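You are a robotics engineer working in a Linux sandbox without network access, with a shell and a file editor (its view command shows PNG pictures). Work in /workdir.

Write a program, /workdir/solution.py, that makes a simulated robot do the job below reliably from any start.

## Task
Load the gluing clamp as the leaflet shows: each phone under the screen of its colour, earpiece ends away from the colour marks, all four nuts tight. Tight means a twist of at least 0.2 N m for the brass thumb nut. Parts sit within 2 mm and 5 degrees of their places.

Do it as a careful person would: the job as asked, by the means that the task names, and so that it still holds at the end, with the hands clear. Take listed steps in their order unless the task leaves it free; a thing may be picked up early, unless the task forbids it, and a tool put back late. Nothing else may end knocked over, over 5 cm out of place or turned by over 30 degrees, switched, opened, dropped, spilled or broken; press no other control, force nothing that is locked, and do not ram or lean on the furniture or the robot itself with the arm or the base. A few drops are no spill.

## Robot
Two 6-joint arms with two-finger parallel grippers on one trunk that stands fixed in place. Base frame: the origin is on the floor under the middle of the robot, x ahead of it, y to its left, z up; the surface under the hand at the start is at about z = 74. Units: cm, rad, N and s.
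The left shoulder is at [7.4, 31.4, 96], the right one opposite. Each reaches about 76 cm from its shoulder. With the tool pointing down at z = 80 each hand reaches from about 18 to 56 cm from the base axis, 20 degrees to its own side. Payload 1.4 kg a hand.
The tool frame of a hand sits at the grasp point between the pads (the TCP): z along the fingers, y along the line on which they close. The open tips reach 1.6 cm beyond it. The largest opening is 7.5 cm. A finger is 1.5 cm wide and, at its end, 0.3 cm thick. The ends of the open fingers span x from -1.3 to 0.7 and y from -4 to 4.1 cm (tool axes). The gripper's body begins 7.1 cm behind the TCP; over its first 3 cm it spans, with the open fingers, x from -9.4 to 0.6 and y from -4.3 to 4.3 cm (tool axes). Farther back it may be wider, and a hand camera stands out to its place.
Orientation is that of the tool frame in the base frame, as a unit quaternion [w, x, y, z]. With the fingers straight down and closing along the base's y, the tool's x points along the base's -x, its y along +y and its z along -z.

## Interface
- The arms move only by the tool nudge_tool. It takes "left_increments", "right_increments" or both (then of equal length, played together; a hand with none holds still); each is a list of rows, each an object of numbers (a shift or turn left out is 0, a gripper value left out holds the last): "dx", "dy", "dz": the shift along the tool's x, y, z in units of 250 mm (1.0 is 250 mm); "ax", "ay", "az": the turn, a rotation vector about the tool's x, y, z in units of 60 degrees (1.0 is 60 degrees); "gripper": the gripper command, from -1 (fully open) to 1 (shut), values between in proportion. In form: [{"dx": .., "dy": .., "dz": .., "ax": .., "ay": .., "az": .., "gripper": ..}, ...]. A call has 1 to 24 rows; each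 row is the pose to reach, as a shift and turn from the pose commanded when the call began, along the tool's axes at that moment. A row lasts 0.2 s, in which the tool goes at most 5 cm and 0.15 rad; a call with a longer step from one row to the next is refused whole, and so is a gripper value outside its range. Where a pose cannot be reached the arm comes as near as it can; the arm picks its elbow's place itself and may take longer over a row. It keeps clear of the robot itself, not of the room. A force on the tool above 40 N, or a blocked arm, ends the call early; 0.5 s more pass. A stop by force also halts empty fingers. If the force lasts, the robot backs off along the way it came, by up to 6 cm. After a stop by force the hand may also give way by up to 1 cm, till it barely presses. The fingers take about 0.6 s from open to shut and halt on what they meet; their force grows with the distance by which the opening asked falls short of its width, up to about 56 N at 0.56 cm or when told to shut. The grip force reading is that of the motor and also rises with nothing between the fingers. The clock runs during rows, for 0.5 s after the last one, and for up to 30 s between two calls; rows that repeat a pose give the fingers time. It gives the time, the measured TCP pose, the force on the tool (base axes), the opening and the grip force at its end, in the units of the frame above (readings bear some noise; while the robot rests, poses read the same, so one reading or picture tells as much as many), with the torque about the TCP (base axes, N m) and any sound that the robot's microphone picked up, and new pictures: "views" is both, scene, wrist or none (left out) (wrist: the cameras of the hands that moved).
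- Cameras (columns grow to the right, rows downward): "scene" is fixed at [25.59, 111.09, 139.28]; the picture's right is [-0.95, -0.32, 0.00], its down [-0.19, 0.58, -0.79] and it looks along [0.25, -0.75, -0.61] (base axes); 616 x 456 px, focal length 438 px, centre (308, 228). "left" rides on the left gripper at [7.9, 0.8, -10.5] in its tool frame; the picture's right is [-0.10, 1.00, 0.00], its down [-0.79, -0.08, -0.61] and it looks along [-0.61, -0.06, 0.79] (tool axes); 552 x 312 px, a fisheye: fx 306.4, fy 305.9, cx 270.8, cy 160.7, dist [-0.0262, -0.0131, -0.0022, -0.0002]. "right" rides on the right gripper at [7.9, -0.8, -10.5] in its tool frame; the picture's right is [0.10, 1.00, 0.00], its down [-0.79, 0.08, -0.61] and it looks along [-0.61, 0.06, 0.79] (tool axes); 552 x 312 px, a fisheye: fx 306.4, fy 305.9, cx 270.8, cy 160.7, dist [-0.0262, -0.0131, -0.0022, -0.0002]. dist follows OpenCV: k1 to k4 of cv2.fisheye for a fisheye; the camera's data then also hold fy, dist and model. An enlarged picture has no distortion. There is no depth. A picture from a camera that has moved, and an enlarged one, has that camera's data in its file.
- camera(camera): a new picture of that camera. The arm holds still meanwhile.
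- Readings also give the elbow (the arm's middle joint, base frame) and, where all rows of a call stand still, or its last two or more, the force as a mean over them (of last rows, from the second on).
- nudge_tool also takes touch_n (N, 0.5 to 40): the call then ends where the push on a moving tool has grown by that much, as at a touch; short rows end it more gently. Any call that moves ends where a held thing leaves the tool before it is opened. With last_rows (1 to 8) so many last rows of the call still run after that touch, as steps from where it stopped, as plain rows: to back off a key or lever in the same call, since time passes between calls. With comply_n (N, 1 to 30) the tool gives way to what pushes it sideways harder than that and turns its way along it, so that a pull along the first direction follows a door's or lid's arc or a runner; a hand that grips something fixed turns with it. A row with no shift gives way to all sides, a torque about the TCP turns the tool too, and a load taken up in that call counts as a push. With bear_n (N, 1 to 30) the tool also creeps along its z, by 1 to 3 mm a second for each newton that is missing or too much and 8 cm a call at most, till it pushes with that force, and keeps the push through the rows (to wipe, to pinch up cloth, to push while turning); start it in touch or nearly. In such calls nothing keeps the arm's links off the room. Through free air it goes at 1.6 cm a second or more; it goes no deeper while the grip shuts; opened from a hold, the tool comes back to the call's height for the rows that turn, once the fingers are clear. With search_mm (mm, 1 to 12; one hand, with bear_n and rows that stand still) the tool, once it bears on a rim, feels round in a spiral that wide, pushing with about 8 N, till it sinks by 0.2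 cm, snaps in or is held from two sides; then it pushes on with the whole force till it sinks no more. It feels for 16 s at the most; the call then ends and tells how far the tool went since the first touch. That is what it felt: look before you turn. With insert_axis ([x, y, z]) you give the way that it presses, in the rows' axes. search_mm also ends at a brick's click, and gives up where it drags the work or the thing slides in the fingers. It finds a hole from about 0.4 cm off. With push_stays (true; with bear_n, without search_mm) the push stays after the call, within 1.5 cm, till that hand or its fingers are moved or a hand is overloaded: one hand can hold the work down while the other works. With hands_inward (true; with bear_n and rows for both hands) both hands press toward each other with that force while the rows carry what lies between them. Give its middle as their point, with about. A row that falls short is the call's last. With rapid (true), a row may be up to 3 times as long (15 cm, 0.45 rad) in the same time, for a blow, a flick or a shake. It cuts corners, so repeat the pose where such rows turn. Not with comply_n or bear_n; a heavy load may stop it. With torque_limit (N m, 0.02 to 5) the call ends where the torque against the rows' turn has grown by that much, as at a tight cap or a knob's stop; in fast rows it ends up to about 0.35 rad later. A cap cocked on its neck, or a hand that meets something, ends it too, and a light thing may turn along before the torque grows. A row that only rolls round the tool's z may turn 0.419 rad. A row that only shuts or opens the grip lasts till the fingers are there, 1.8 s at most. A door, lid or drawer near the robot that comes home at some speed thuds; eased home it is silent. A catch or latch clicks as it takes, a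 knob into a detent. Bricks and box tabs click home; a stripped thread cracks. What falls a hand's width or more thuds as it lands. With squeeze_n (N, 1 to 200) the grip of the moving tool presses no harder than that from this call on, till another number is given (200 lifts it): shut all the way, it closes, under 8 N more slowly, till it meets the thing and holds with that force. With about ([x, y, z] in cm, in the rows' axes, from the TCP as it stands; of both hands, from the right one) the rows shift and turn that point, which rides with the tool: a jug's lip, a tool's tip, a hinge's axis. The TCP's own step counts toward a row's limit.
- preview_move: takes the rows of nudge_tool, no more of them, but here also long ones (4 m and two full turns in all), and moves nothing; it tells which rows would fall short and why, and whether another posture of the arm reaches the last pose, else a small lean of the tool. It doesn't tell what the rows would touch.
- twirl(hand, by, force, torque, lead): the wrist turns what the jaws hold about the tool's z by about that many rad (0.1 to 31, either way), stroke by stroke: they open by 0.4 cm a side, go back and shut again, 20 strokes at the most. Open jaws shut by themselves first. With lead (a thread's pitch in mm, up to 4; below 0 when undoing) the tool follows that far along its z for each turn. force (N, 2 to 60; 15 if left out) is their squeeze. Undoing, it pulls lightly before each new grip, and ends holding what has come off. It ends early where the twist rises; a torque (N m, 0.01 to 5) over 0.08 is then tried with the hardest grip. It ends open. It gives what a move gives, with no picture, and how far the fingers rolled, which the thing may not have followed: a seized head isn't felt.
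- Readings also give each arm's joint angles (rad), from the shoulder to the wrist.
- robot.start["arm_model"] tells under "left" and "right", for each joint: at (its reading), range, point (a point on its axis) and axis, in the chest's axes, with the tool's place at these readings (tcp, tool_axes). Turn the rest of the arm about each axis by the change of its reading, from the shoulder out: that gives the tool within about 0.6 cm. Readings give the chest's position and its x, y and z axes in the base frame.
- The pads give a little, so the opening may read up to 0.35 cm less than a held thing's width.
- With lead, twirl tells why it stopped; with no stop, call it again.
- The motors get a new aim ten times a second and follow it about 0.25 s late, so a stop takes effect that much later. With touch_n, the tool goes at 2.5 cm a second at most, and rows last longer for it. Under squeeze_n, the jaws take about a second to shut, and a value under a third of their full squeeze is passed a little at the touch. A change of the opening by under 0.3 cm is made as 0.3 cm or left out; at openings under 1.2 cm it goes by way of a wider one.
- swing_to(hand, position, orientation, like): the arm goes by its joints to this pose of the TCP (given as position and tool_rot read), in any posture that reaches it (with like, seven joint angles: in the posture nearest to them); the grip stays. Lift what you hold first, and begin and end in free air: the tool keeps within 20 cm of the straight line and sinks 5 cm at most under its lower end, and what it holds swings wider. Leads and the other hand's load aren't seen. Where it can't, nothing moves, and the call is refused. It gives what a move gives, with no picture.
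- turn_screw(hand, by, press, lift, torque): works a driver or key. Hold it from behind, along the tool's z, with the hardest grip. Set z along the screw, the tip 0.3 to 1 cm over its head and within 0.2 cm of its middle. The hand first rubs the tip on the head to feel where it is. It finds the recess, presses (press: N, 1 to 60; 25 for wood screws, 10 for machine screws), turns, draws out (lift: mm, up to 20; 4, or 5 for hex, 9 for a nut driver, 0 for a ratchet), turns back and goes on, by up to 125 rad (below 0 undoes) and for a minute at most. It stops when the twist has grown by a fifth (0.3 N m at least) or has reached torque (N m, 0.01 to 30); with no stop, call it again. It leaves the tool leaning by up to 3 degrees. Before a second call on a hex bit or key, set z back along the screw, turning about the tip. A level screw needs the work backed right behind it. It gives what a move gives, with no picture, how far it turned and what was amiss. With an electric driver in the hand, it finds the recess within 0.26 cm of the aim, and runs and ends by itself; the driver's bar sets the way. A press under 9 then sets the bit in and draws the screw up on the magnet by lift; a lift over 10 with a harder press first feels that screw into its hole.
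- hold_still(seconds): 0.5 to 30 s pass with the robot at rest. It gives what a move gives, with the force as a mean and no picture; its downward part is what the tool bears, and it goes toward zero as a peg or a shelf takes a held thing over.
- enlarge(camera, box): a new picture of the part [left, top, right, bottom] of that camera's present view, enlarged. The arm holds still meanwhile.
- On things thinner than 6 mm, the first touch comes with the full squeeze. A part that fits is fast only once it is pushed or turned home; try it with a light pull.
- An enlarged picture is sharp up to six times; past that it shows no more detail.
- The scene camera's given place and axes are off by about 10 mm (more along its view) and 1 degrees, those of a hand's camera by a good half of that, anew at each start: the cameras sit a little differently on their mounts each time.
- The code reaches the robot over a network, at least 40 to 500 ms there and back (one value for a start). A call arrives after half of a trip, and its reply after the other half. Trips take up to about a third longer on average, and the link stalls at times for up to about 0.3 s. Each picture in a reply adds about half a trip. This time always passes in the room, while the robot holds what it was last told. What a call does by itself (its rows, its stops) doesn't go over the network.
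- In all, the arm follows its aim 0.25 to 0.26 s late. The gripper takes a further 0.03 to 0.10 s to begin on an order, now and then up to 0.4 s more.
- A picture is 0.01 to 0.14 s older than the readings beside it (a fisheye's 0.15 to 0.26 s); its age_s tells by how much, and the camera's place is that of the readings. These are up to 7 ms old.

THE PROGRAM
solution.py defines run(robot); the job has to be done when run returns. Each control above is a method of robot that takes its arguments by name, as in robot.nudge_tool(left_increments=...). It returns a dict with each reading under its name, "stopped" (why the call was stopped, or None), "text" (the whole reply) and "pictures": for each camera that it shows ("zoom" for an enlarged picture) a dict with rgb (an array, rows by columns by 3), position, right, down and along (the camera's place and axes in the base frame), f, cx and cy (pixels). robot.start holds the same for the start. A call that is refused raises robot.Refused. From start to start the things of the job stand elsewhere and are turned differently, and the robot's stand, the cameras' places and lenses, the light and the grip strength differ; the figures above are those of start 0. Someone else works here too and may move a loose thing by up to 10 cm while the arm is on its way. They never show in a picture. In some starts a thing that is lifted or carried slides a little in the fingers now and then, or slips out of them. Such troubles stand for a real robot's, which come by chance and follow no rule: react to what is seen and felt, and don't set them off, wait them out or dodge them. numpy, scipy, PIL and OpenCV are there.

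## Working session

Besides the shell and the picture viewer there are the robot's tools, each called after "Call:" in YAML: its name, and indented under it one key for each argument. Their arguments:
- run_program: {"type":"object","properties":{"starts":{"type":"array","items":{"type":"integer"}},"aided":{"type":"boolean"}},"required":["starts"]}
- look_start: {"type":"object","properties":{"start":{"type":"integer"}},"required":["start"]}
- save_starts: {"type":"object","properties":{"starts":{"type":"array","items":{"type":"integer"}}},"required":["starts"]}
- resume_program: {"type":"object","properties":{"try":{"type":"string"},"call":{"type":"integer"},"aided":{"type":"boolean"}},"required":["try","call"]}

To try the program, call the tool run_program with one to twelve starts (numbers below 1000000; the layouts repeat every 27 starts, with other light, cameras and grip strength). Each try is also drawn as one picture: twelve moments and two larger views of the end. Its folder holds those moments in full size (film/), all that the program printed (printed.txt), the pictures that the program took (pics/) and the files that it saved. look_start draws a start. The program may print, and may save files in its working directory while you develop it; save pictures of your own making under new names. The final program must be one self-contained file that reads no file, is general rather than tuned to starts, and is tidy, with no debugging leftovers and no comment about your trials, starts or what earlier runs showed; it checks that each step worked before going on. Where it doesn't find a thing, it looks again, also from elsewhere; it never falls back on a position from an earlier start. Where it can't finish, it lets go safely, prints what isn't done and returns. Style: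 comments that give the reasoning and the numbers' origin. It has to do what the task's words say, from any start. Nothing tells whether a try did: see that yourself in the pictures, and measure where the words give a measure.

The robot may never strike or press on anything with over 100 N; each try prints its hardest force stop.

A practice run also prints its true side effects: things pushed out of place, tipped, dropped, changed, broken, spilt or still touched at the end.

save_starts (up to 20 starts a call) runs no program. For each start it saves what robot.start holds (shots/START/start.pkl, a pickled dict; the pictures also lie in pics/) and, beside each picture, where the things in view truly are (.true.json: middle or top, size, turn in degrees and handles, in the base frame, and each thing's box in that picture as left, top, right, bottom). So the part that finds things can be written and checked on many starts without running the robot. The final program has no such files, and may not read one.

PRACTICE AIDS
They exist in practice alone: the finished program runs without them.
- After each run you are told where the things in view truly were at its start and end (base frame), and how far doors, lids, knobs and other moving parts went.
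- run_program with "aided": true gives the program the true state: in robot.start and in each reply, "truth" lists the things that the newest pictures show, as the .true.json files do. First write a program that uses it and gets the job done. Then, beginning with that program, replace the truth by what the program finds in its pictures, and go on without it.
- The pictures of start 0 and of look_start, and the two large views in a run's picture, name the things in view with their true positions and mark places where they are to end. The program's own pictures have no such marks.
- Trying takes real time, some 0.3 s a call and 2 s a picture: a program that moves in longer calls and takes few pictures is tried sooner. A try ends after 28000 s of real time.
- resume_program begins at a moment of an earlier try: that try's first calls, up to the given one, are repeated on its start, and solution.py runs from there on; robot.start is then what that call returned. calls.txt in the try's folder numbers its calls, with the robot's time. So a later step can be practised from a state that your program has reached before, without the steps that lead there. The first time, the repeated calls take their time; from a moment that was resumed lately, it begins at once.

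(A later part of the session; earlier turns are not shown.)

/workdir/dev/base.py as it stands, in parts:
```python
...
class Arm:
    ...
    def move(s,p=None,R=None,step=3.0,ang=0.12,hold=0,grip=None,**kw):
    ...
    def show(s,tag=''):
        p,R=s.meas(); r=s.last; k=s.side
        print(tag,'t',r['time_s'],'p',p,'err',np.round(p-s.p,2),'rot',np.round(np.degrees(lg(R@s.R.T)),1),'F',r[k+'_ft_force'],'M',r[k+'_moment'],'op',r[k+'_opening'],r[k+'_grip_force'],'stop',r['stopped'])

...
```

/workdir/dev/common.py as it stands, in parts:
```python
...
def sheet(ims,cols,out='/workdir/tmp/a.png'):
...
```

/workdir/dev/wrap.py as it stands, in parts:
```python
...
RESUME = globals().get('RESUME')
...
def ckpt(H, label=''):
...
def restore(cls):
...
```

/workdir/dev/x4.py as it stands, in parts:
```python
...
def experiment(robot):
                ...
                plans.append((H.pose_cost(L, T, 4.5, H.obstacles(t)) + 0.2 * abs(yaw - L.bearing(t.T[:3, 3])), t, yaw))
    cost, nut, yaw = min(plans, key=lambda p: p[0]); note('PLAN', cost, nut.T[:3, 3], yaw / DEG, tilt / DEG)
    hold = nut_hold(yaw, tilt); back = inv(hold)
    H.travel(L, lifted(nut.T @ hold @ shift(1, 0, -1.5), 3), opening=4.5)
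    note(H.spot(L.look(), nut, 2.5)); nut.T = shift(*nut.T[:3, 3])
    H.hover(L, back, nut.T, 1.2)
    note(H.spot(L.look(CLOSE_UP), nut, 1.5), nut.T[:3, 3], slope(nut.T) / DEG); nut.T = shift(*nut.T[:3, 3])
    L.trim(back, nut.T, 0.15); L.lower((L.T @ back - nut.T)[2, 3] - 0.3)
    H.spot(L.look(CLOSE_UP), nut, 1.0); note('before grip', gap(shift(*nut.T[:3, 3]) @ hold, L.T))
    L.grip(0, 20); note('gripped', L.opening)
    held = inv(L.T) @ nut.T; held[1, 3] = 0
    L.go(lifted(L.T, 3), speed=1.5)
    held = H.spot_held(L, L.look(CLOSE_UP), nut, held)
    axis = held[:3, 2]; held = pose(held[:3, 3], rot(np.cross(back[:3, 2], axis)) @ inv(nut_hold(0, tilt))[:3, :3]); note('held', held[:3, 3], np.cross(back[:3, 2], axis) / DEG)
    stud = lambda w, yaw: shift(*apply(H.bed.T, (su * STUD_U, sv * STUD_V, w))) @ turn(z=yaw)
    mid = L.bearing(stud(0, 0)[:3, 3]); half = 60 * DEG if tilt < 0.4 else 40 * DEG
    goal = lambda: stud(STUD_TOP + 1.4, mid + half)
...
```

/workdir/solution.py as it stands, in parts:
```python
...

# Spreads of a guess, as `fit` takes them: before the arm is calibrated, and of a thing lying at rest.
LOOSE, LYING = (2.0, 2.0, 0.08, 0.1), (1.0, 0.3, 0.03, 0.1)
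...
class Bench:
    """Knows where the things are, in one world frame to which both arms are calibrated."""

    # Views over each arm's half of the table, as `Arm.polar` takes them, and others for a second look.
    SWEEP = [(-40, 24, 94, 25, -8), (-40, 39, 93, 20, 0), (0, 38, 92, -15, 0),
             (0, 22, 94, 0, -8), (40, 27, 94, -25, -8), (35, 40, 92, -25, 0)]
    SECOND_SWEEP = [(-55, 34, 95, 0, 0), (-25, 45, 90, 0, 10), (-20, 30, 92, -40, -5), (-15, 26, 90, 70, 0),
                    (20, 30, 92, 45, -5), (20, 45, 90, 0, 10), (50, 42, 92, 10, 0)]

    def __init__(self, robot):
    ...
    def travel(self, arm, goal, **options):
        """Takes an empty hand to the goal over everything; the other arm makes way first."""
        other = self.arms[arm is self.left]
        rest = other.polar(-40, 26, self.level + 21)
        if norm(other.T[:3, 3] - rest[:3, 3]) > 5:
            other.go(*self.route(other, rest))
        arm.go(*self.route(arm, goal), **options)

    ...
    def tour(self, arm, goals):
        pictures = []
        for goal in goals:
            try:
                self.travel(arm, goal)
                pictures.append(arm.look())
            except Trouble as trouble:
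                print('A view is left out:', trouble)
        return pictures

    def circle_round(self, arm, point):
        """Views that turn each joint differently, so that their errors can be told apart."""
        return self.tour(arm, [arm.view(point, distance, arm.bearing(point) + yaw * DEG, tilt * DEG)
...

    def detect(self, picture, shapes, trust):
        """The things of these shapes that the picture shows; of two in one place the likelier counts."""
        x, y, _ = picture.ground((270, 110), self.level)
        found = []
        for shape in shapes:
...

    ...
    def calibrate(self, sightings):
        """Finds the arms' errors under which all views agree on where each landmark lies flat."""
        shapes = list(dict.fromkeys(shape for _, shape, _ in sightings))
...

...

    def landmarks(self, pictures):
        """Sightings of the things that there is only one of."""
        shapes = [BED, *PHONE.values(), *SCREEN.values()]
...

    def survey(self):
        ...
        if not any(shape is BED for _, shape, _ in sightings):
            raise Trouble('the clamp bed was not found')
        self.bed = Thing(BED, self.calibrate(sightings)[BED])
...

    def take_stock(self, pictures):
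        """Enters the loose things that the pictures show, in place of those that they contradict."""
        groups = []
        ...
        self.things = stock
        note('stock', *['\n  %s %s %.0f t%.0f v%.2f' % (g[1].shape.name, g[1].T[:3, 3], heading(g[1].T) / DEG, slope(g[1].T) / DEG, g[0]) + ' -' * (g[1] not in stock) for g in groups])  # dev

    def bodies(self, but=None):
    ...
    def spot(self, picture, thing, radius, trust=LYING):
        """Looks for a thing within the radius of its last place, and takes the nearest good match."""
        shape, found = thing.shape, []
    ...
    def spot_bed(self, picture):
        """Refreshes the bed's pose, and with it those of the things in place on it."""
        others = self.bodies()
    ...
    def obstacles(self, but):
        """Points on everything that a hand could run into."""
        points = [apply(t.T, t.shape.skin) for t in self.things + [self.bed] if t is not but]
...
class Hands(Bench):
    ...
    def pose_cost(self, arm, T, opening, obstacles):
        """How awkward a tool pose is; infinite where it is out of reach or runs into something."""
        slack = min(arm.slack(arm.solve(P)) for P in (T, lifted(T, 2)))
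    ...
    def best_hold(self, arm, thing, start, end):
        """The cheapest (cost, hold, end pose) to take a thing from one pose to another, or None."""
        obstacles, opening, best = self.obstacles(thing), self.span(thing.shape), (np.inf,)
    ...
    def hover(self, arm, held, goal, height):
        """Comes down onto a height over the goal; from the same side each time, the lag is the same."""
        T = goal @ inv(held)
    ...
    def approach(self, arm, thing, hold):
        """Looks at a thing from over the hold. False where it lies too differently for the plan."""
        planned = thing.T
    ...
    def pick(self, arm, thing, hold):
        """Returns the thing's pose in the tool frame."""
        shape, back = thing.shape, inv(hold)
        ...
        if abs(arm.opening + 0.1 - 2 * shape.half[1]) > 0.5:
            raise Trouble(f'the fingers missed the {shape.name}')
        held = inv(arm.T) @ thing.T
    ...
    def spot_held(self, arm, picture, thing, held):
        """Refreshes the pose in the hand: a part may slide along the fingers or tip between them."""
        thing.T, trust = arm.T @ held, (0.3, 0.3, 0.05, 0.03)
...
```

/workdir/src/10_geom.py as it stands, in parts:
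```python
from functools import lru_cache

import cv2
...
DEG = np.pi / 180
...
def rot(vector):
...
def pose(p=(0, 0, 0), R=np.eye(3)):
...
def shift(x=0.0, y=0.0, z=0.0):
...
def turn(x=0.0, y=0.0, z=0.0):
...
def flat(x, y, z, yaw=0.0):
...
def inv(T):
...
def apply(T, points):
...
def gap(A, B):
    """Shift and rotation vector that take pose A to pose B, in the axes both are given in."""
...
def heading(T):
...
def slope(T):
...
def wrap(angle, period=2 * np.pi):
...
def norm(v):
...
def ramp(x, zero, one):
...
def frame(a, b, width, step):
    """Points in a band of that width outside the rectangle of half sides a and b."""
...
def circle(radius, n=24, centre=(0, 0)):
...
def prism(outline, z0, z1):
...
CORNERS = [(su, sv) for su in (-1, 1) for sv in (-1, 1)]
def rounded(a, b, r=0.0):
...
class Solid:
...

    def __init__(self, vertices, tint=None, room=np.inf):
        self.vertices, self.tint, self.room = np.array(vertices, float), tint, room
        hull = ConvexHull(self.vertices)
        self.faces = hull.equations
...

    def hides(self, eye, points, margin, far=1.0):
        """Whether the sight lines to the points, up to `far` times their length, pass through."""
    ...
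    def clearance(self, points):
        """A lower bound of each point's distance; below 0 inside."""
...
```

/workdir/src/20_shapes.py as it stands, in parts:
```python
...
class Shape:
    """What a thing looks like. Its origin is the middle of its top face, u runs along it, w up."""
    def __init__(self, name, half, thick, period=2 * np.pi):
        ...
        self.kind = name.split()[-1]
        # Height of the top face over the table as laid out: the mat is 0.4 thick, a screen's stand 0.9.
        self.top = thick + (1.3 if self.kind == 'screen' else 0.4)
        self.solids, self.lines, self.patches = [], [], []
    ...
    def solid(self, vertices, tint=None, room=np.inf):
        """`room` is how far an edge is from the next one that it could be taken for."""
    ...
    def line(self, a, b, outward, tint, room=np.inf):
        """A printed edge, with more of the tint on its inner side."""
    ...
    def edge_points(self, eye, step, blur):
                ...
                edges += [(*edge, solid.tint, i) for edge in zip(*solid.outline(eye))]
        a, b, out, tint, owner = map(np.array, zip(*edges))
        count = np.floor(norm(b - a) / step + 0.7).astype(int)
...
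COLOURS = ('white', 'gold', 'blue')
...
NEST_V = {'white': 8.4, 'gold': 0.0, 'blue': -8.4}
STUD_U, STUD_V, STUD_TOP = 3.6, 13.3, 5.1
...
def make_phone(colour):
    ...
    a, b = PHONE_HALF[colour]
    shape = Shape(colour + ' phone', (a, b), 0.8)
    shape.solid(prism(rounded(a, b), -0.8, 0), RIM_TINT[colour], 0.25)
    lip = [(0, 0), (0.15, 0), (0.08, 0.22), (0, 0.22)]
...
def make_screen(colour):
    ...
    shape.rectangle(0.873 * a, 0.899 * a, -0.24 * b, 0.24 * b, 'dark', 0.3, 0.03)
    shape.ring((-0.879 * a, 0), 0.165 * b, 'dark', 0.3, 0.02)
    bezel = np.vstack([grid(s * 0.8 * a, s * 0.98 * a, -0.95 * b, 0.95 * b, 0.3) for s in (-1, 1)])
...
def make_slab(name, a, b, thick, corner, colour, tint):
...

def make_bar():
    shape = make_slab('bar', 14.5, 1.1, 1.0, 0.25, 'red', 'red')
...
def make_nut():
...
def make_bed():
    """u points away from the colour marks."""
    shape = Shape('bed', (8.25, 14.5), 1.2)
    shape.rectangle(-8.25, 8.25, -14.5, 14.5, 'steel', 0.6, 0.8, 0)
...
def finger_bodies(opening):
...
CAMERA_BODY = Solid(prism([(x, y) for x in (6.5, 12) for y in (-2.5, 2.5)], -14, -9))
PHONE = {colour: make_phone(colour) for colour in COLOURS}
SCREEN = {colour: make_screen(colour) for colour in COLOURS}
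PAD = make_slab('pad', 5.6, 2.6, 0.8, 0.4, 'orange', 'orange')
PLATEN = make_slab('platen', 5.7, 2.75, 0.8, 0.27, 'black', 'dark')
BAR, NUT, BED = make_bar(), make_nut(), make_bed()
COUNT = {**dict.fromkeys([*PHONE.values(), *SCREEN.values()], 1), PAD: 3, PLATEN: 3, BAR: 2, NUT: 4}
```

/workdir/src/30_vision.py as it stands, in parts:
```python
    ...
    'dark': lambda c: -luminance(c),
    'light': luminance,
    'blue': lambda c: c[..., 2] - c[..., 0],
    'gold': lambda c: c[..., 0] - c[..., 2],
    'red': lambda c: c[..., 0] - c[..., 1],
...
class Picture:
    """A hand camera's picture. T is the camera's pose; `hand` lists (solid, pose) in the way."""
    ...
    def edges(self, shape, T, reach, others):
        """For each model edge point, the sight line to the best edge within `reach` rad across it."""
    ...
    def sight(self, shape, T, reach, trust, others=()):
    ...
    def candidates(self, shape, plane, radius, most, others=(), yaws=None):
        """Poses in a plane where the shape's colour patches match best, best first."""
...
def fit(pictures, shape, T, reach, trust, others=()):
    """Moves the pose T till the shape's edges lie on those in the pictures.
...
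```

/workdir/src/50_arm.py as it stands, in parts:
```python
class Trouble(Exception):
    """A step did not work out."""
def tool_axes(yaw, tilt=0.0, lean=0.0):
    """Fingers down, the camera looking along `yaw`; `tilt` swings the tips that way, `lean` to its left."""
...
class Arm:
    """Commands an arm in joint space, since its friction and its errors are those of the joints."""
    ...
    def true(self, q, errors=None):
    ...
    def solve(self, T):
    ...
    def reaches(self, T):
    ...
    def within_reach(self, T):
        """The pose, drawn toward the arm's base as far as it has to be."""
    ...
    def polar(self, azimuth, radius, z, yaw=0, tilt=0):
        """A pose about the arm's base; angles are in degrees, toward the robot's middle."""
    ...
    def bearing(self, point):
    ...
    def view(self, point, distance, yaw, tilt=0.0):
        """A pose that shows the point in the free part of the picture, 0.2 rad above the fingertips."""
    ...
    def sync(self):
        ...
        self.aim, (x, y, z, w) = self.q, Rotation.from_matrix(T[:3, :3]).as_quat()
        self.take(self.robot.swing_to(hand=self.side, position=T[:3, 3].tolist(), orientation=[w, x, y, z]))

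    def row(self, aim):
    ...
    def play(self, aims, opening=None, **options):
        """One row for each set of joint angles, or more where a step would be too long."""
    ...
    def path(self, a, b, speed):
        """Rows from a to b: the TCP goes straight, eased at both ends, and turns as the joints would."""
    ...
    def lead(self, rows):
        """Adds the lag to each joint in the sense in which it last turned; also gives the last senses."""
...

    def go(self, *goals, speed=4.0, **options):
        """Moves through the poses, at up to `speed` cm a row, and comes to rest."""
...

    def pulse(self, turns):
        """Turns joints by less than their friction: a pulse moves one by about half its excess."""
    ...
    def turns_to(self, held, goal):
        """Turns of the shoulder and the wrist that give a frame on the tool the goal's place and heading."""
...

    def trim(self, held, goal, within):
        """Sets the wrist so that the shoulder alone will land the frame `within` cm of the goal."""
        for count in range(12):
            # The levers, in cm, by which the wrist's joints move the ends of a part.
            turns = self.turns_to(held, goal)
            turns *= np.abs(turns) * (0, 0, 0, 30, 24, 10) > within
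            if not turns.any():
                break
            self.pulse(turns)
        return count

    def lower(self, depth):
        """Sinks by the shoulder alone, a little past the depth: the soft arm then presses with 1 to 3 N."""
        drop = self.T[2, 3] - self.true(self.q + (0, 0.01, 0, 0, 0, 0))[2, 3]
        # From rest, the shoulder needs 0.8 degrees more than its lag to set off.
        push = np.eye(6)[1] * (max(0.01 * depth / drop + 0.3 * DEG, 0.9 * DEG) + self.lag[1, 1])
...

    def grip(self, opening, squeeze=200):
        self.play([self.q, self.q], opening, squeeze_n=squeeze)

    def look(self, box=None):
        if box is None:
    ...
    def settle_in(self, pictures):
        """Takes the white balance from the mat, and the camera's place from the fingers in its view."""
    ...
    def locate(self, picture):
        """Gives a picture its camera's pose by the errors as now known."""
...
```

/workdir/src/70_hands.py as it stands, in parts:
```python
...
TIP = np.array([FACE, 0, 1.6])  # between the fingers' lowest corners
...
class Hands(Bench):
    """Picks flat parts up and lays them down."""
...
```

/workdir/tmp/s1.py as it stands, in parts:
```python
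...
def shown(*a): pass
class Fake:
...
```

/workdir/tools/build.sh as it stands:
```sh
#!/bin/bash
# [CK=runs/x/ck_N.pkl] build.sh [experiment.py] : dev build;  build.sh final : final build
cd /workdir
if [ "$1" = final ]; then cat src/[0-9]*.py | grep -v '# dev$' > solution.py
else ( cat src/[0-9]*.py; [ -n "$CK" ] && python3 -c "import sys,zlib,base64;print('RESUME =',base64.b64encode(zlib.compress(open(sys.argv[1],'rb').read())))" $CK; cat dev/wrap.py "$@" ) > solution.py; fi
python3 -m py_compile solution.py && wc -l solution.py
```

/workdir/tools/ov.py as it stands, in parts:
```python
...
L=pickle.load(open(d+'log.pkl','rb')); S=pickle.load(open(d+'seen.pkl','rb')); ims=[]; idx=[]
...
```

View /workdir/tmp/a.png

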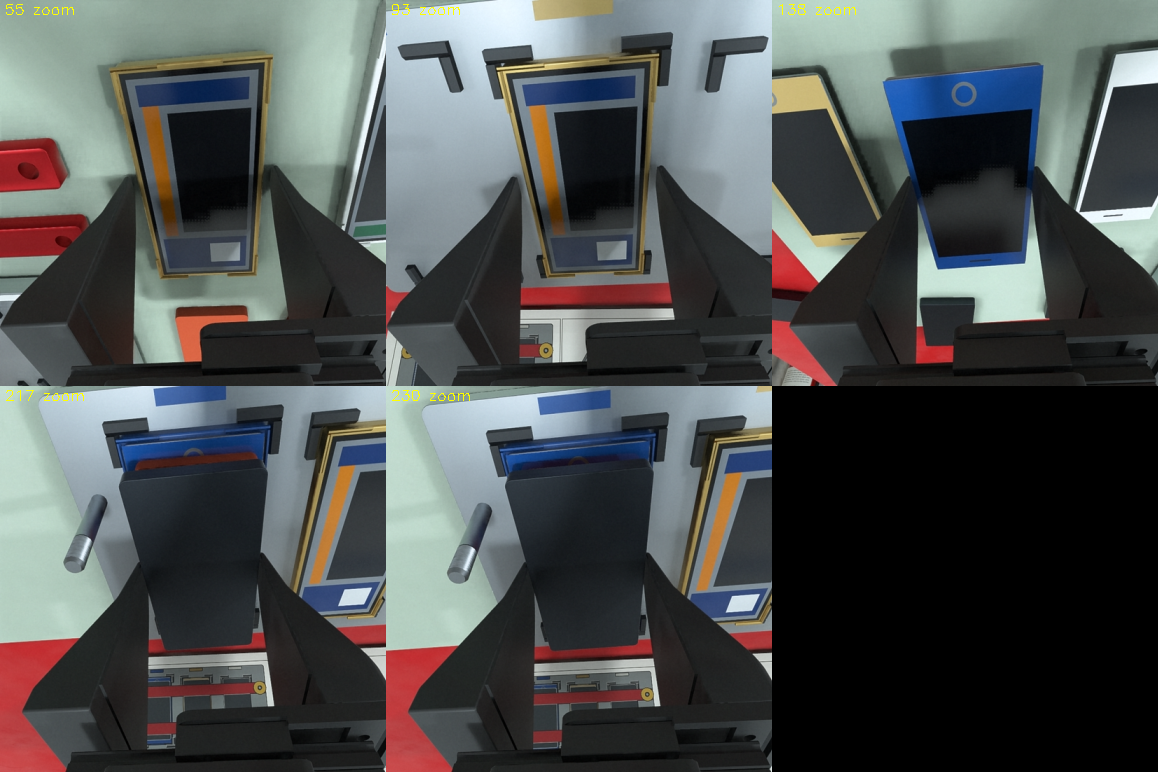

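```bash
cd /workdir; cat > tmp/t2.py <<'EOF'
exec(open('tmp/s1.py').read())
R=Fake('014_start12'); B=Hands(R); L=B.left
print(L.chain.low/DEG,L.chain.high/DEG,L.chain.links,L.chain.shoulder,L.chain.hand)
def nut_hold(yaw, tilt, depth=1.0):
    return shift(z=-depth) @ turn(z=yaw) @ shift(-0.75 + 0.9 * tilt) @ tool_axes(0, tilt) @ shift(*-TIP)
for r in (37,45,50,53,56,59,61,62,63,64,65.7):
    out=[]
    for tilt in (0,10,20,25,30,35,39,43,47,52):
        ok=[y for y in range(0,120,2) if L.reaches(shift(6+r,30,81.4)@nut_hold(y*DEG,tilt*DEG))]
        k=0
        while k<len(ok) and ok[k]==2*k: k+=1
        out.append('%d:%3d'%(tilt,2*k))
    print(r,*out)
print('bar: max x by lean, for tilt')
for by in (15,20,30):
  for tilt in (0,20,35):
    out=[]
    for lean in (0,4,8,12,16):
        best=0
        for sgn in (-1,1):
          for along in (0,3):
            xs=[x for x in np.arange(50,70,.1) if L.reaches(shift(x,by,80.8)@turn(z=sgn*np.pi/2)@shift(along)@turn(x=-sgn*lean*DEG)@tool_axes(0,tilt*DEG)@shift(*-TIP))]
            out.append('%s%d/%d:%.1f'%('+' if sgn>0 else '-',lean,along,max(xs or [0]))) if along==3 else 0
    print(by,tilt,*out)
EOF
python3 tmp/t2.py
```

```text
[-148.  -88.    2.  -88.    2. -118.] [173. 118. 175.  88. 178. 118.] [26.395+0.001j 24.497-6.009j  7.399-0.003j] (96+1.9981238242566621j) [ 4.4    0.    16.629]
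37 0:120 10:118 20:112 25:110 30:106 35:102 39:100 43: 98 47: 94 52: 90
45 0:120 10:118 20:112 25:110 30:108 35:104 39:102 43:100 47: 96 52: 94
50 0:  0 10:118 20:110 25:104 30: 98 35: 96 39: 94 43: 92 47: 90 52: 88
53 0:  0 10:  0 20: 76 25: 80 30: 82 35: 82 39: 82 43: 82 47: 82 52: 80
56 0:  0 10:  0 20: 34 25: 54 30: 64 35: 68 39: 70 43: 72 47: 72 52: 74
59 0:  0 10:  0 20:  0 25:  4 30: 40 35: 52 39: 56 43: 60 47: 62 52: 66
61 0:  0 10:  0 20:  0 25:  0 30: 14 35: 38 39: 46 43: 52 47: 56 52: 60
62 0:  0 10:  0 20:  0 25:  0 30:  0 35: 30 39: 40 43: 48 47: 52 52: 56
63 0:  0 10:  0 20:  0 25:  0 30:  0 35: 16 39: 34 43: 42 47: 48 52: 52
64 0:  0 10:  0 20:  0 25:  0 30:  0 35:  0 39: 24 43: 36 47: 44 52: 50
65.7 0:  0 10:  0 20:  0 25:  0 30:  0 35:  0 39:  0 43: 22 47: 34 52: 42
bar: max x by lean, for tilt
15 0 -0/3:52.7 +0/3:57.4 -4/3:54.5 +4/3:59.2 -8/3:56.3 +8/3:61.0 -12/3:58.1 +12/3:62.9 -16/3:60.0 +16/3:64.7
15 20 -0/3:56.1 +0/3:55.2 -4/3:57.9 +4/3:57.0 -8/3:59.7 +8/3:58.9 -12/3:61.6 +12/3:60.8 -16/3:63.4 +16/3:62.6
15 35 -0/3:57.9 +0/3:0.0 -4/3:59.6 +4/3:0.0 -8/3:61.4 +8/3:0.0 -12/3:63.1 +12/3:0.0 -16/3:64.9 +16/3:59.7
20 0 -0/3:54.8 +0/3:57.9 -4/3:56.6 +4/3:59.7 -8/3:58.4 +8/3:61.5 -12/3:60.2 +12/3:63.3 -16/3:62.1 +16/3:65.1
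20 20 -0/3:57.2 +0/3:56.6 -4/3:59.0 +4/3:58.4 -8/3:60.8 +8/3:60.3 -12/3:62.7 +12/3:62.2 -16/3:64.5 +16/3:64.0
20 35 -0/3:58.3 +0/3:54.2 -4/3:60.0 +4/3:56.6 -8/3:61.8 +8/3:58.3 -12/3:63.5 +12/3:60.1 -16/3:65.3 +16/3:61.9
30 0 -0/3:57.3 +0/3:57.3 -4/3:59.1 +4/3:59.1 -8/3:61.0 +8/3:61.0 -12/3:62.8 +12/3:62.8 -16/3:64.6 +16/3:64.6
30 20 -0/3:57.9 +0/3:57.9 -4/3:59.7 +4/3:59.7 -8/3:61.5 +8/3:61.5 -12/3:63.4 +12/3:63.4 -16/3:65.3 +16/3:65.3
30 35 -0/3:57.6 +0/3:57.6 -4/3:59.3 +4/3:59.3 -8/3:61.1 +8/3:61.1 -12/3:62.9 +12/3:62.9 -16/3:64.7 +16/3:64.7
```

```bash
cd /workdir; cat > tmp/t3.py <<'EOF'
exec(open('tmp/s1.py').read())
R=Fake('013_start0'); ims=[]
for i in (203,217,230,233,171,187,190):
    im=R.L[i][3]['zoom']['rgb'].astype(float)
    g=(255*(im/255)**.55).astype(np.uint8) if i>200 else im.astype(np.uint8)
    ims.append(np.vstack([cv2.resize(g[50:170,140:420],None,fx=1.4,fy=1.4,interpolation=cv2.INTER_CUBIC),cv2.resize(g[320:410,140:420],None,fx=1.4,fy=1.4,interpolation=cv2.INTER_CUBIC)]))
sheet(ims,4)
EOF
python3 tmp/t3.py
```

```text
(no output)
```

View /workdir/tmp/a.png

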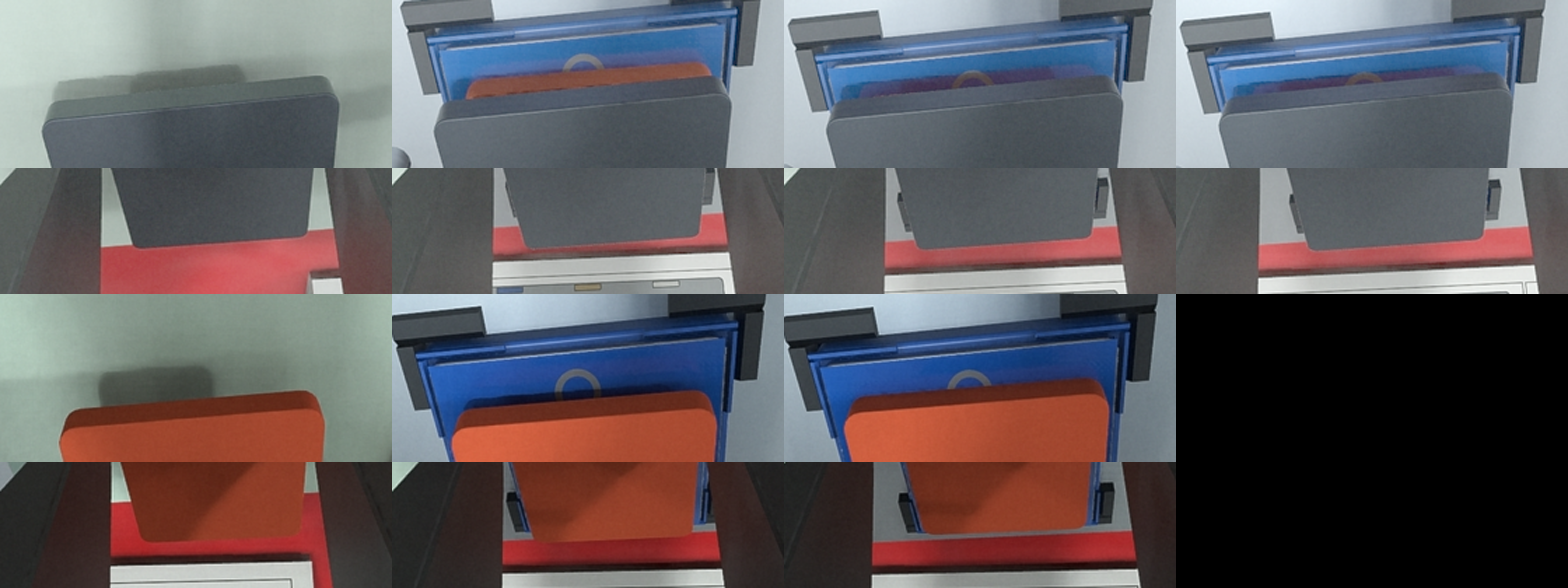

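```bash
cd /workdir; cat > tmp/t4.py <<'EOF'
exec(open('tmp/s1.py').read())
R=Fake('013_start0'); S=pickle.load(open('runs/013_start0/seen.pkl','rb'))
def slab(a,b,t,c,tint):
    sh=make_slab('pad',a,b,t,c,'orange',tint)
    sh.line((-a,-b+.5,0),(-a,b-.5,0),(-1,0,0),'any'); return sh
for s in S:
    if s[1]=='pad' and s[0] in (163,168,171,174,187,190):
        pic=Picture(R.L[s[0]][3]['zoom']); pic.hand=[(b,inv(s[4])) for b in finger_bodies(s[5])]
        out=[]
        for b in (2.45,2.5,2.55,2.6,2.65):
            f=fit([pic],slab(5.6,b,.8,.4,'orange'),s[2],.3,(1,1,.1,.1)); out.append('%.2f: %.2f %s'%(b,f.share,(s[4]@f.T)[:3,3].round(2)))
        print(s[0],s[5],*out)
EOF
python3 tmp/t4.py; python3 tools/ov.py 013 3 0.9 168 171 187
```

```text
163 6.04 2.45: 0.66 [-0.9  -0.22  2.02] 2.50: 0.74 [-0.98 -0.24  2.18] 2.55: 0.89 [-1.07 -0.27  2.36] 2.60: 1.00 [-1.18 -0.28  2.57] 2.65: 1.00 [-1.27 -0.29  2.77]
168 6.04 2.45: 0.65 [-0.93  0.15  0.71] 2.50: 0.71 [-1.01  0.14  0.86] 2.55: 0.88 [-1.11  0.12  1.02] 2.60: 1.00 [-1.21  0.11  1.21] 2.65: 1.00 [-1.3   0.1   1.39]
171 4.99 2.45: 0.82 [-1.09  0.01  0.97] 2.50: 0.99 [-1.19  0.01  1.14] 2.55: 0.95 [-1.28  0.01  1.32] 2.60: 0.90 [-1.35  0.02  1.46] 2.65: 0.84 [-1.43  0.04  1.6 ]
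174 4.99 2.45: 0.80 [-1.09  0.01  0.97] 2.50: 0.96 [-1.19  0.01  1.14] 2.55: 0.94 [-1.28  0.    1.32] 2.60: 0.85 [-1.35  0.02  1.46] 2.65: 0.77 [-1.42  0.03  1.6 ]
187 4.99 2.45: 0.80 [-1.09  0.03  0.96] 2.50: 0.99 [-1.19  0.01  1.14] 2.55: 0.99 [-1.28  0.    1.31] 2.60: 0.90 [-1.36  0.01  1.46] 2.65: 0.83 [-1.42  0.03  1.6 ]
190 6.08 2.45: 0.65 [-0.88  0.07  1.11] 2.50: 0.73 [-0.96  0.05  1.27] 2.55: 0.85 [-1.05  0.03  1.44] 2.60: 0.99 [-1.15  0.02  1.64] 2.65: 0.96 [-1.24  0.01  1.81]
```

View /workdir/tmp/a.png

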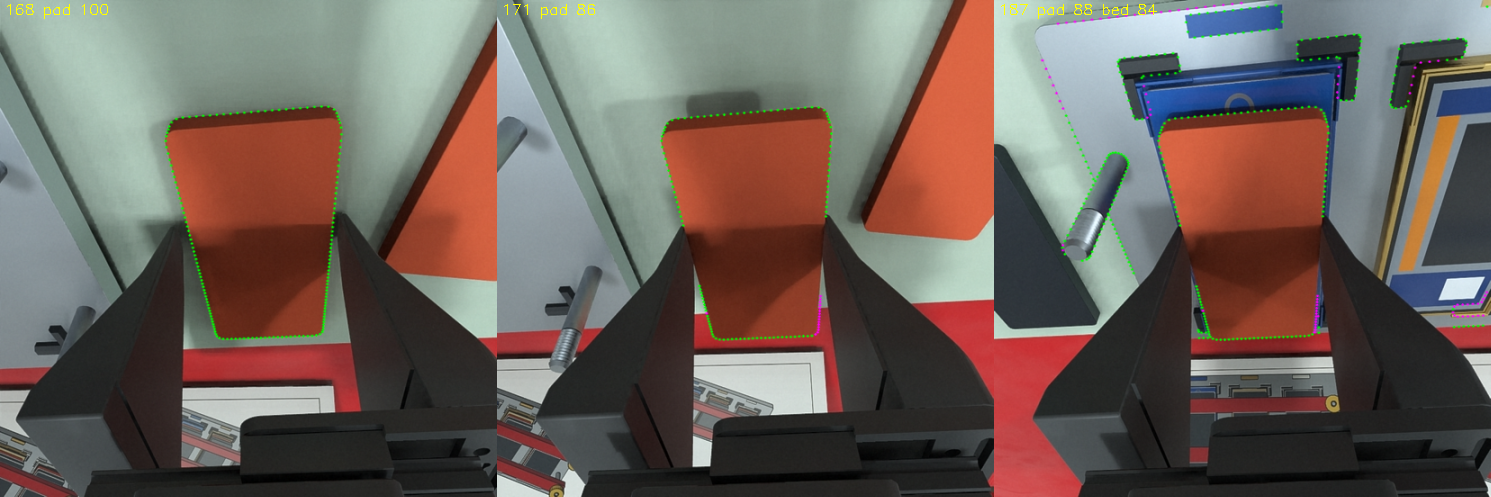

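```bash
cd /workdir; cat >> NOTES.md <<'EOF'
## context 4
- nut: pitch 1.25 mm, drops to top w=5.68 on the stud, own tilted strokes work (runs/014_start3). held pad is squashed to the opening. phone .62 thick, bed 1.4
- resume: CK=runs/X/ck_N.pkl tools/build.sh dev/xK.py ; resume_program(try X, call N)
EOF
python3 - <<'EOF'
import re
def sub(f,a,b,n=1):
    s=open(f).read(); assert s.count(a)>=1,(f,a); open(f,'w').write(s.replace(a,b) if n==0 else s.replace(a,b,n))
g='src/10_geom.py'
sub(g,'''    def __init__(self, vertices, tint=None, room=np.inf):
        self.vertices, self.tint, self.room = np.array(vertices, float), tint, room
''','''    def __init__(self, vertices, tint=None, room=np.inf):
        self.vertices, self.tint, self.room = np.array(vertices, float), tint, room
''')
sub(g,'''    def hides(self, eye''','''    def creases(self, eye):
        """The same for the square edges between two faces that are both turned to the eye."""
        front = self.faces[:, :3] @ eye + self.faces[:, 3] > 0.5
        f, g = self.edges[:, 2:].T
        a, b, f, g = self.edges[front[f] & front[g] & ((self.faces[f] * self.faces[g])[:, :3].sum(1) < 0.1)].T
        return self.vertices[a], self.vertices[b], self.faces[f, :3] - self.faces[g, :3]

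    def hides(self, eye''')
s='src/20_shapes.py'
sub(s,'''        # Height of the top face over the table as laid out: the mat is 0.4 thick, a screen's stand 0.9.
        self.top = thick + (1.3 if self.kind == 'screen' else 0.4)''','''        # Height of the top face over the table as laid out: the mat is 0.4 thick, a screen's stand 0.85.
        self.top = thick + (1.25 if self.kind == 'screen' else 0.4)''')
sub(s,'''        a, b, out, tint, owner = map''','''        if self.kind in ('pad', 'platen') and blur < 0.2:
            edges += [(*edge, 'any', 0) for edge in zip(*self.solids[0].creases(eye))]
        a, b, out, tint, owner = map''')
sub(s,'''    shape = Shape(colour + ' phone', (a, b), 0.8)
    shape.solid(prism(rounded(a, b), -0.8, 0)''','''    shape = Shape(colour + ' phone', (a, b), 0.62)
    shape.solid(prism(rounded(a, b), -0.62, 0)''')
sub(s,"0.165 * b, 'dark', 0.3","0.165 * b, 'any', 0.3")
sub(s,"(8.25, 14.5), 1.2)","(8.25, 14.5), 1.4)")
sub(s,'''def make_bar():''','''def make_pad(width=5.2):
    """In a grip the foam narrows, along its whole length, to the fingers' opening."""
    return make_slab('pad', 5.6, width / 2, 0.8, 0.4, 'orange', 'orange')


def make_bar():''')
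sub(s,'''PAD = make_slab('pad', 5.6, 2.6, 0.8, 0.4, 'orange', 'orange')
PLATEN = make_slab('platen', 5.7, 2.75, 0.8, 0.27, 'black', 'dark')
BAR, NUT, BED = make_bar(), make_nut(), make_bed()''','''PLATEN = make_slab('platen', 5.7, 2.75, 0.8, 0.27, 'black', 'black')
PAD, BAR, NUT, BED = make_pad(), make_bar(), make_nut(), make_bed()''')
v='src/30_vision.py'
sub(v,"""    'light': luminance,
""","""    'light': luminance,
    'black': lambda c: 0.5 * c.min(-1) - 1.5 * c.max(-1),
""")
a='src/50_arm.py'
sub(a,'''        self.take(self.robot.swing_to(hand=self.side, position=T[:3, 3].tolist(), orientation=[w, x, y, z]))
''','''        with suppress(self.robot.Refused):
            self.take(self.robot.swing_to(hand=self.side, position=T[:3, 3].tolist(), orientation=[w, x, y, z]))
''')
sub(g,'from functools import lru_cache\n','from contextlib import suppress\nfrom functools import lru_cache\n')
t=open(a).read()
i,j=t.index('    def go(self'),t.index('    def pulse(self')
t=t[:i]+'''    def rows_through(self, goals, speed):
        rows = [self.q]
        for goal in goals:
            q = self.solve(goal)
            if self.slack(q) < -0.12:
                raise Trouble(f'the {self.side} arm does not reach {goal[:3, 3].round(1)}')
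            rows += self.path(rows[-1], q, speed)
        return rows[1:]

    def follow(self, rows, **options):
        """Runs through the joint angles and comes to rest."""
        track = np.array([self.q, *rows])
        aims, sense = self.lead(rows)
        self.play(aims + aims[-1:] * 2, **options)
        # A joint that ends on a long turn in one sense shows its lag in that sense.
        for j in np.flatnonzero(sense * (track[-1] - track[-4:][0]) > 2 * DEG):
            self.lag[int(sense[j] > 0), j] += 0.25 * np.clip(sense[j] * (track[-1] - self.q)[j], -0.5 * DEG, 0.5 * DEG)

    def go(self, *goals, speed=4.0, **options):
        """Moves through the poses at up to `speed` cm a row."""
        rows = self.rows_through(goals, speed)
        try:
            self.follow(rows, **options)
        except Trouble:
            # A row on the way that fell short of the robot's own body does no harm if the goal is reached.
            if self.reply['stopped']:
                raise
            self.follow(self.rows_through(goals[-1:], speed), **options)
        note('go', self.side, rows[-1], 'miss', (self.q - rows[-1]) / DEG, gap(goals[-1], self.T)[:3])  # dev

'''+t[j:]
i,j=t.index('    def trim(self'),t.index('    def lower(self')
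t=t[:i]+'''    def trim(self, held, goal, within):
        """Sets the wrist so that the shoulder alone will land the frame `within` cm of the goal.

        Tells whether the wrist had to move.
        """
        target = self.q + self.turns_to(held, goal)
        for count in range(5):
            # The levers, in cm, by which the wrist's joints move the ends of a part.
            turns = (target - self.q) * (np.abs(target - self.q) * (0, 0, 0, 30, 24, 12) > within)
            if not turns.any():
                break
            self.pulse(turns.clip(-3 * DEG, 3 * DEG))
        return count > 0

'''+t[j:]
i,j=t.index('    def grip(self'),t.index('    def look(self')
t=t[:i]+'''    def relax(self):
        """Takes back the lead, so that the arm neither presses nor springs when a load goes."""
        self.play([self.q])

    def grip(self, opening, squeeze=200):
        self.play([self.q if self.aim is None else self.aim], opening, squeeze_n=squeeze)

'''+t[j:]
open(a,'w').write(t)
EOF
cat > src/60_bench.py <<'EOF'


# ---------------------------------------------------------------- the bench

# Spreads of a guess, as `fit` takes them: of a thing at an unknown height, and of one lying where it was seen.
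LOOSE, LYING = (2.0, 2.0, 0.08, 0.1), (1.0, 0.3, 0.03, 0.1)


class Thing:
    def __init__(self, shape, T):
        self.shape, self.T = shape, T
        self.seat = None  # its pose in the bed's frame, once it is in place

    def covers(self, points, margin=0.0):
        return (np.abs(apply(inv(self.T), points)[..., :2]) < self.shape.half + margin).all(-1)

    def overlaps(self, other):
        return self.covers(other.T[:3, 3], 0.5) or other.covers(self.T[:3, 3], 0.5)


def like(shape, T, other):
    """Of the poses in which a shape looks the same as at T, the one with the nearest heading to the other."""
    angle = heading(inv(T) @ other)
    return T @ turn(z=angle - wrap(angle, shape.period) if shape.period else angle)


class Bench:
    """Knows where the things are, in one world frame to which both arms are calibrated."""

    # Views over each arm's half of the table, as `Arm.polar` takes them, and others for a second look.
    SWEEP = [(-40, 24, 94, 25, -8), (-40, 39, 93, 20, 0), (0, 38, 92, -15, 0),
             (0, 22, 94, 0, -8), (40, 27, 94, -25, -8), (35, 40, 92, -25, 0)]
    SECOND_SWEEP = [(-55, 34, 95, 0, 0), (-45, 44, 90, 10, 10), (-25, 45, 90, 0, 10), (-20, 30, 92, -40, -5),
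                    (-15, 26, 90, 70, 0), (20, 30, 92, 45, -5), (20, 45, 90, 0, 10), (50, 42, 92, 10, 0)]

    def __init__(self, robot):
        self.robot = robot
        self.left, self.right = self.arms = Arm(robot, 'left'), Arm(robot, 'right')
        self.level = 74.0  # the table's height as the task gives it; the calibration refines it
        self.bed, self.things = None, []
        self.random = np.random.default_rng(0)

    def park(self, arm):
        rest = arm.polar(-40, 26, self.level + 21)
        if norm(arm.T[:3, 3] - rest[:3, 3]) > 5:
            arm.go(*self.route(arm, rest))

    def travel(self, arm, goal, **options):
        """Takes an empty hand to the goal over everything; the other arm makes way first."""
        self.park(self.arms[arm is self.left])
        arm.go(*self.route(arm, goal), **options)

    def route(self, arm, goal):
        """A nut on a stud's tip reaches 8.3 cm over the table, and the fingertips 1.8 below the TCP."""
        ends, z = (arm.T, goal), self.level + 11.5
        if norm((goal - arm.T)[:2, 3]) < 2 and norm(gap(*ends)[3:]) < 0.15:
            return [goal]
        return [arm.within_reach(shift(z=z - T[2, 3]) @ T) for T in ends if T[2, 3] < z - 1] + [goal]

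    def tour(self, arm, goals):
        pictures = []
        for goal in goals:
            try:
                self.travel(arm, goal, opening=7.5)
                pictures.append(arm.look())
            except Trouble as trouble:
                print('A view is left out:', trouble)
        return pictures

    def circle_round(self, arm, point):
        """Views that turn each joint differently, so that their errors can be told apart."""
        return self.tour(arm, [arm.view(point, distance, arm.bearing(point) + yaw * DEG, tilt * DEG)
                               for distance, yaw, tilt in ((23, -55, 0), (27, -20, 25), (21, 0, 0), (23, 55, 0))])

    def detect(self, picture, shapes, trust, raised=(0,)):
        """The things of these shapes that the picture shows; of two in one place the likelier counts."""
        x, y, _ = picture.ground((270, 110), self.level)
        found = []
        for shape in shapes:
            for height in self.level + shape.top + np.array(raised):
                for T in picture.candidates(shape, shift(x, y, height), 28, COUNT.get(shape, 1) + 2):
                    seen = picture.sight(shape, T, 0.6, trust)
                    if seen.colour > 0.6:
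                        seen = self.other_ways(picture, shape, seen, trust, leaning=len(raised) > 1)
                    if seen.merit > 0.76 and seen.share > 0.55 and seen.cover > 0.55 and seen.count > 20:
                        found.append((Thing(shape, seen.T), seen))
        kept = []
        for thing, seen in sorted(found, key=lambda f: -f[1].merit):
            if thing.shape is BED or not any(other.shape is not BED and thing.overlaps(other) for other, _ in kept):
                kept.append((thing, seen))
        return kept

    @staticmethod
    def other_ways(picture, shape, seen, trust, others=(), leaning=False):
        """The templates tell neither a screen's ends apart, nor how a thing leans."""
        tries = [seen]
        if shape.kind == 'screen':
            tries.append(picture.sight(shape, seen.T @ turn(z=np.pi), 0.4, trust, others))
        if shape is NUT and seen.share < 0.9:
            middle = seen.T[:3, 3] - (0, 0, 0.3)
            tries += [picture.sight(NUT, pose(middle, rot((*axis, 0))), 0.5, (1.0, 0.3, 0.3, 0.05), others)
                      for axis in np.vstack([circle(0.6, 6), [(0, 0)]])]
        elif leaning and seen.share < 0.8:
            tries += [picture.sight(shape, T @ turn(*axis), 0.6, (1.0, 1.0, 0.2, 0.1), others)
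                      for T in [s.T for s in tries] for axis in circle(0.25, 4)]
        return max(tries, key=lambda s: s.share - 0.05 * slope(s.T))

    def calibrate(self, sightings):
        """Finds the arms' errors under which all views agree on where each landmark lies flat."""
        shapes = list(dict.fromkeys(shape for _, shape, _ in sightings))
        first = {shape: seen.T for _, shape, seen in sorted(sightings, key=lambda s: s[2].merit)}
        # What the error model leaves over is about 0.1 cm and 0.003 rad.
        floor = np.diag([0.1] * 3 + [0.003] * 3) ** 2
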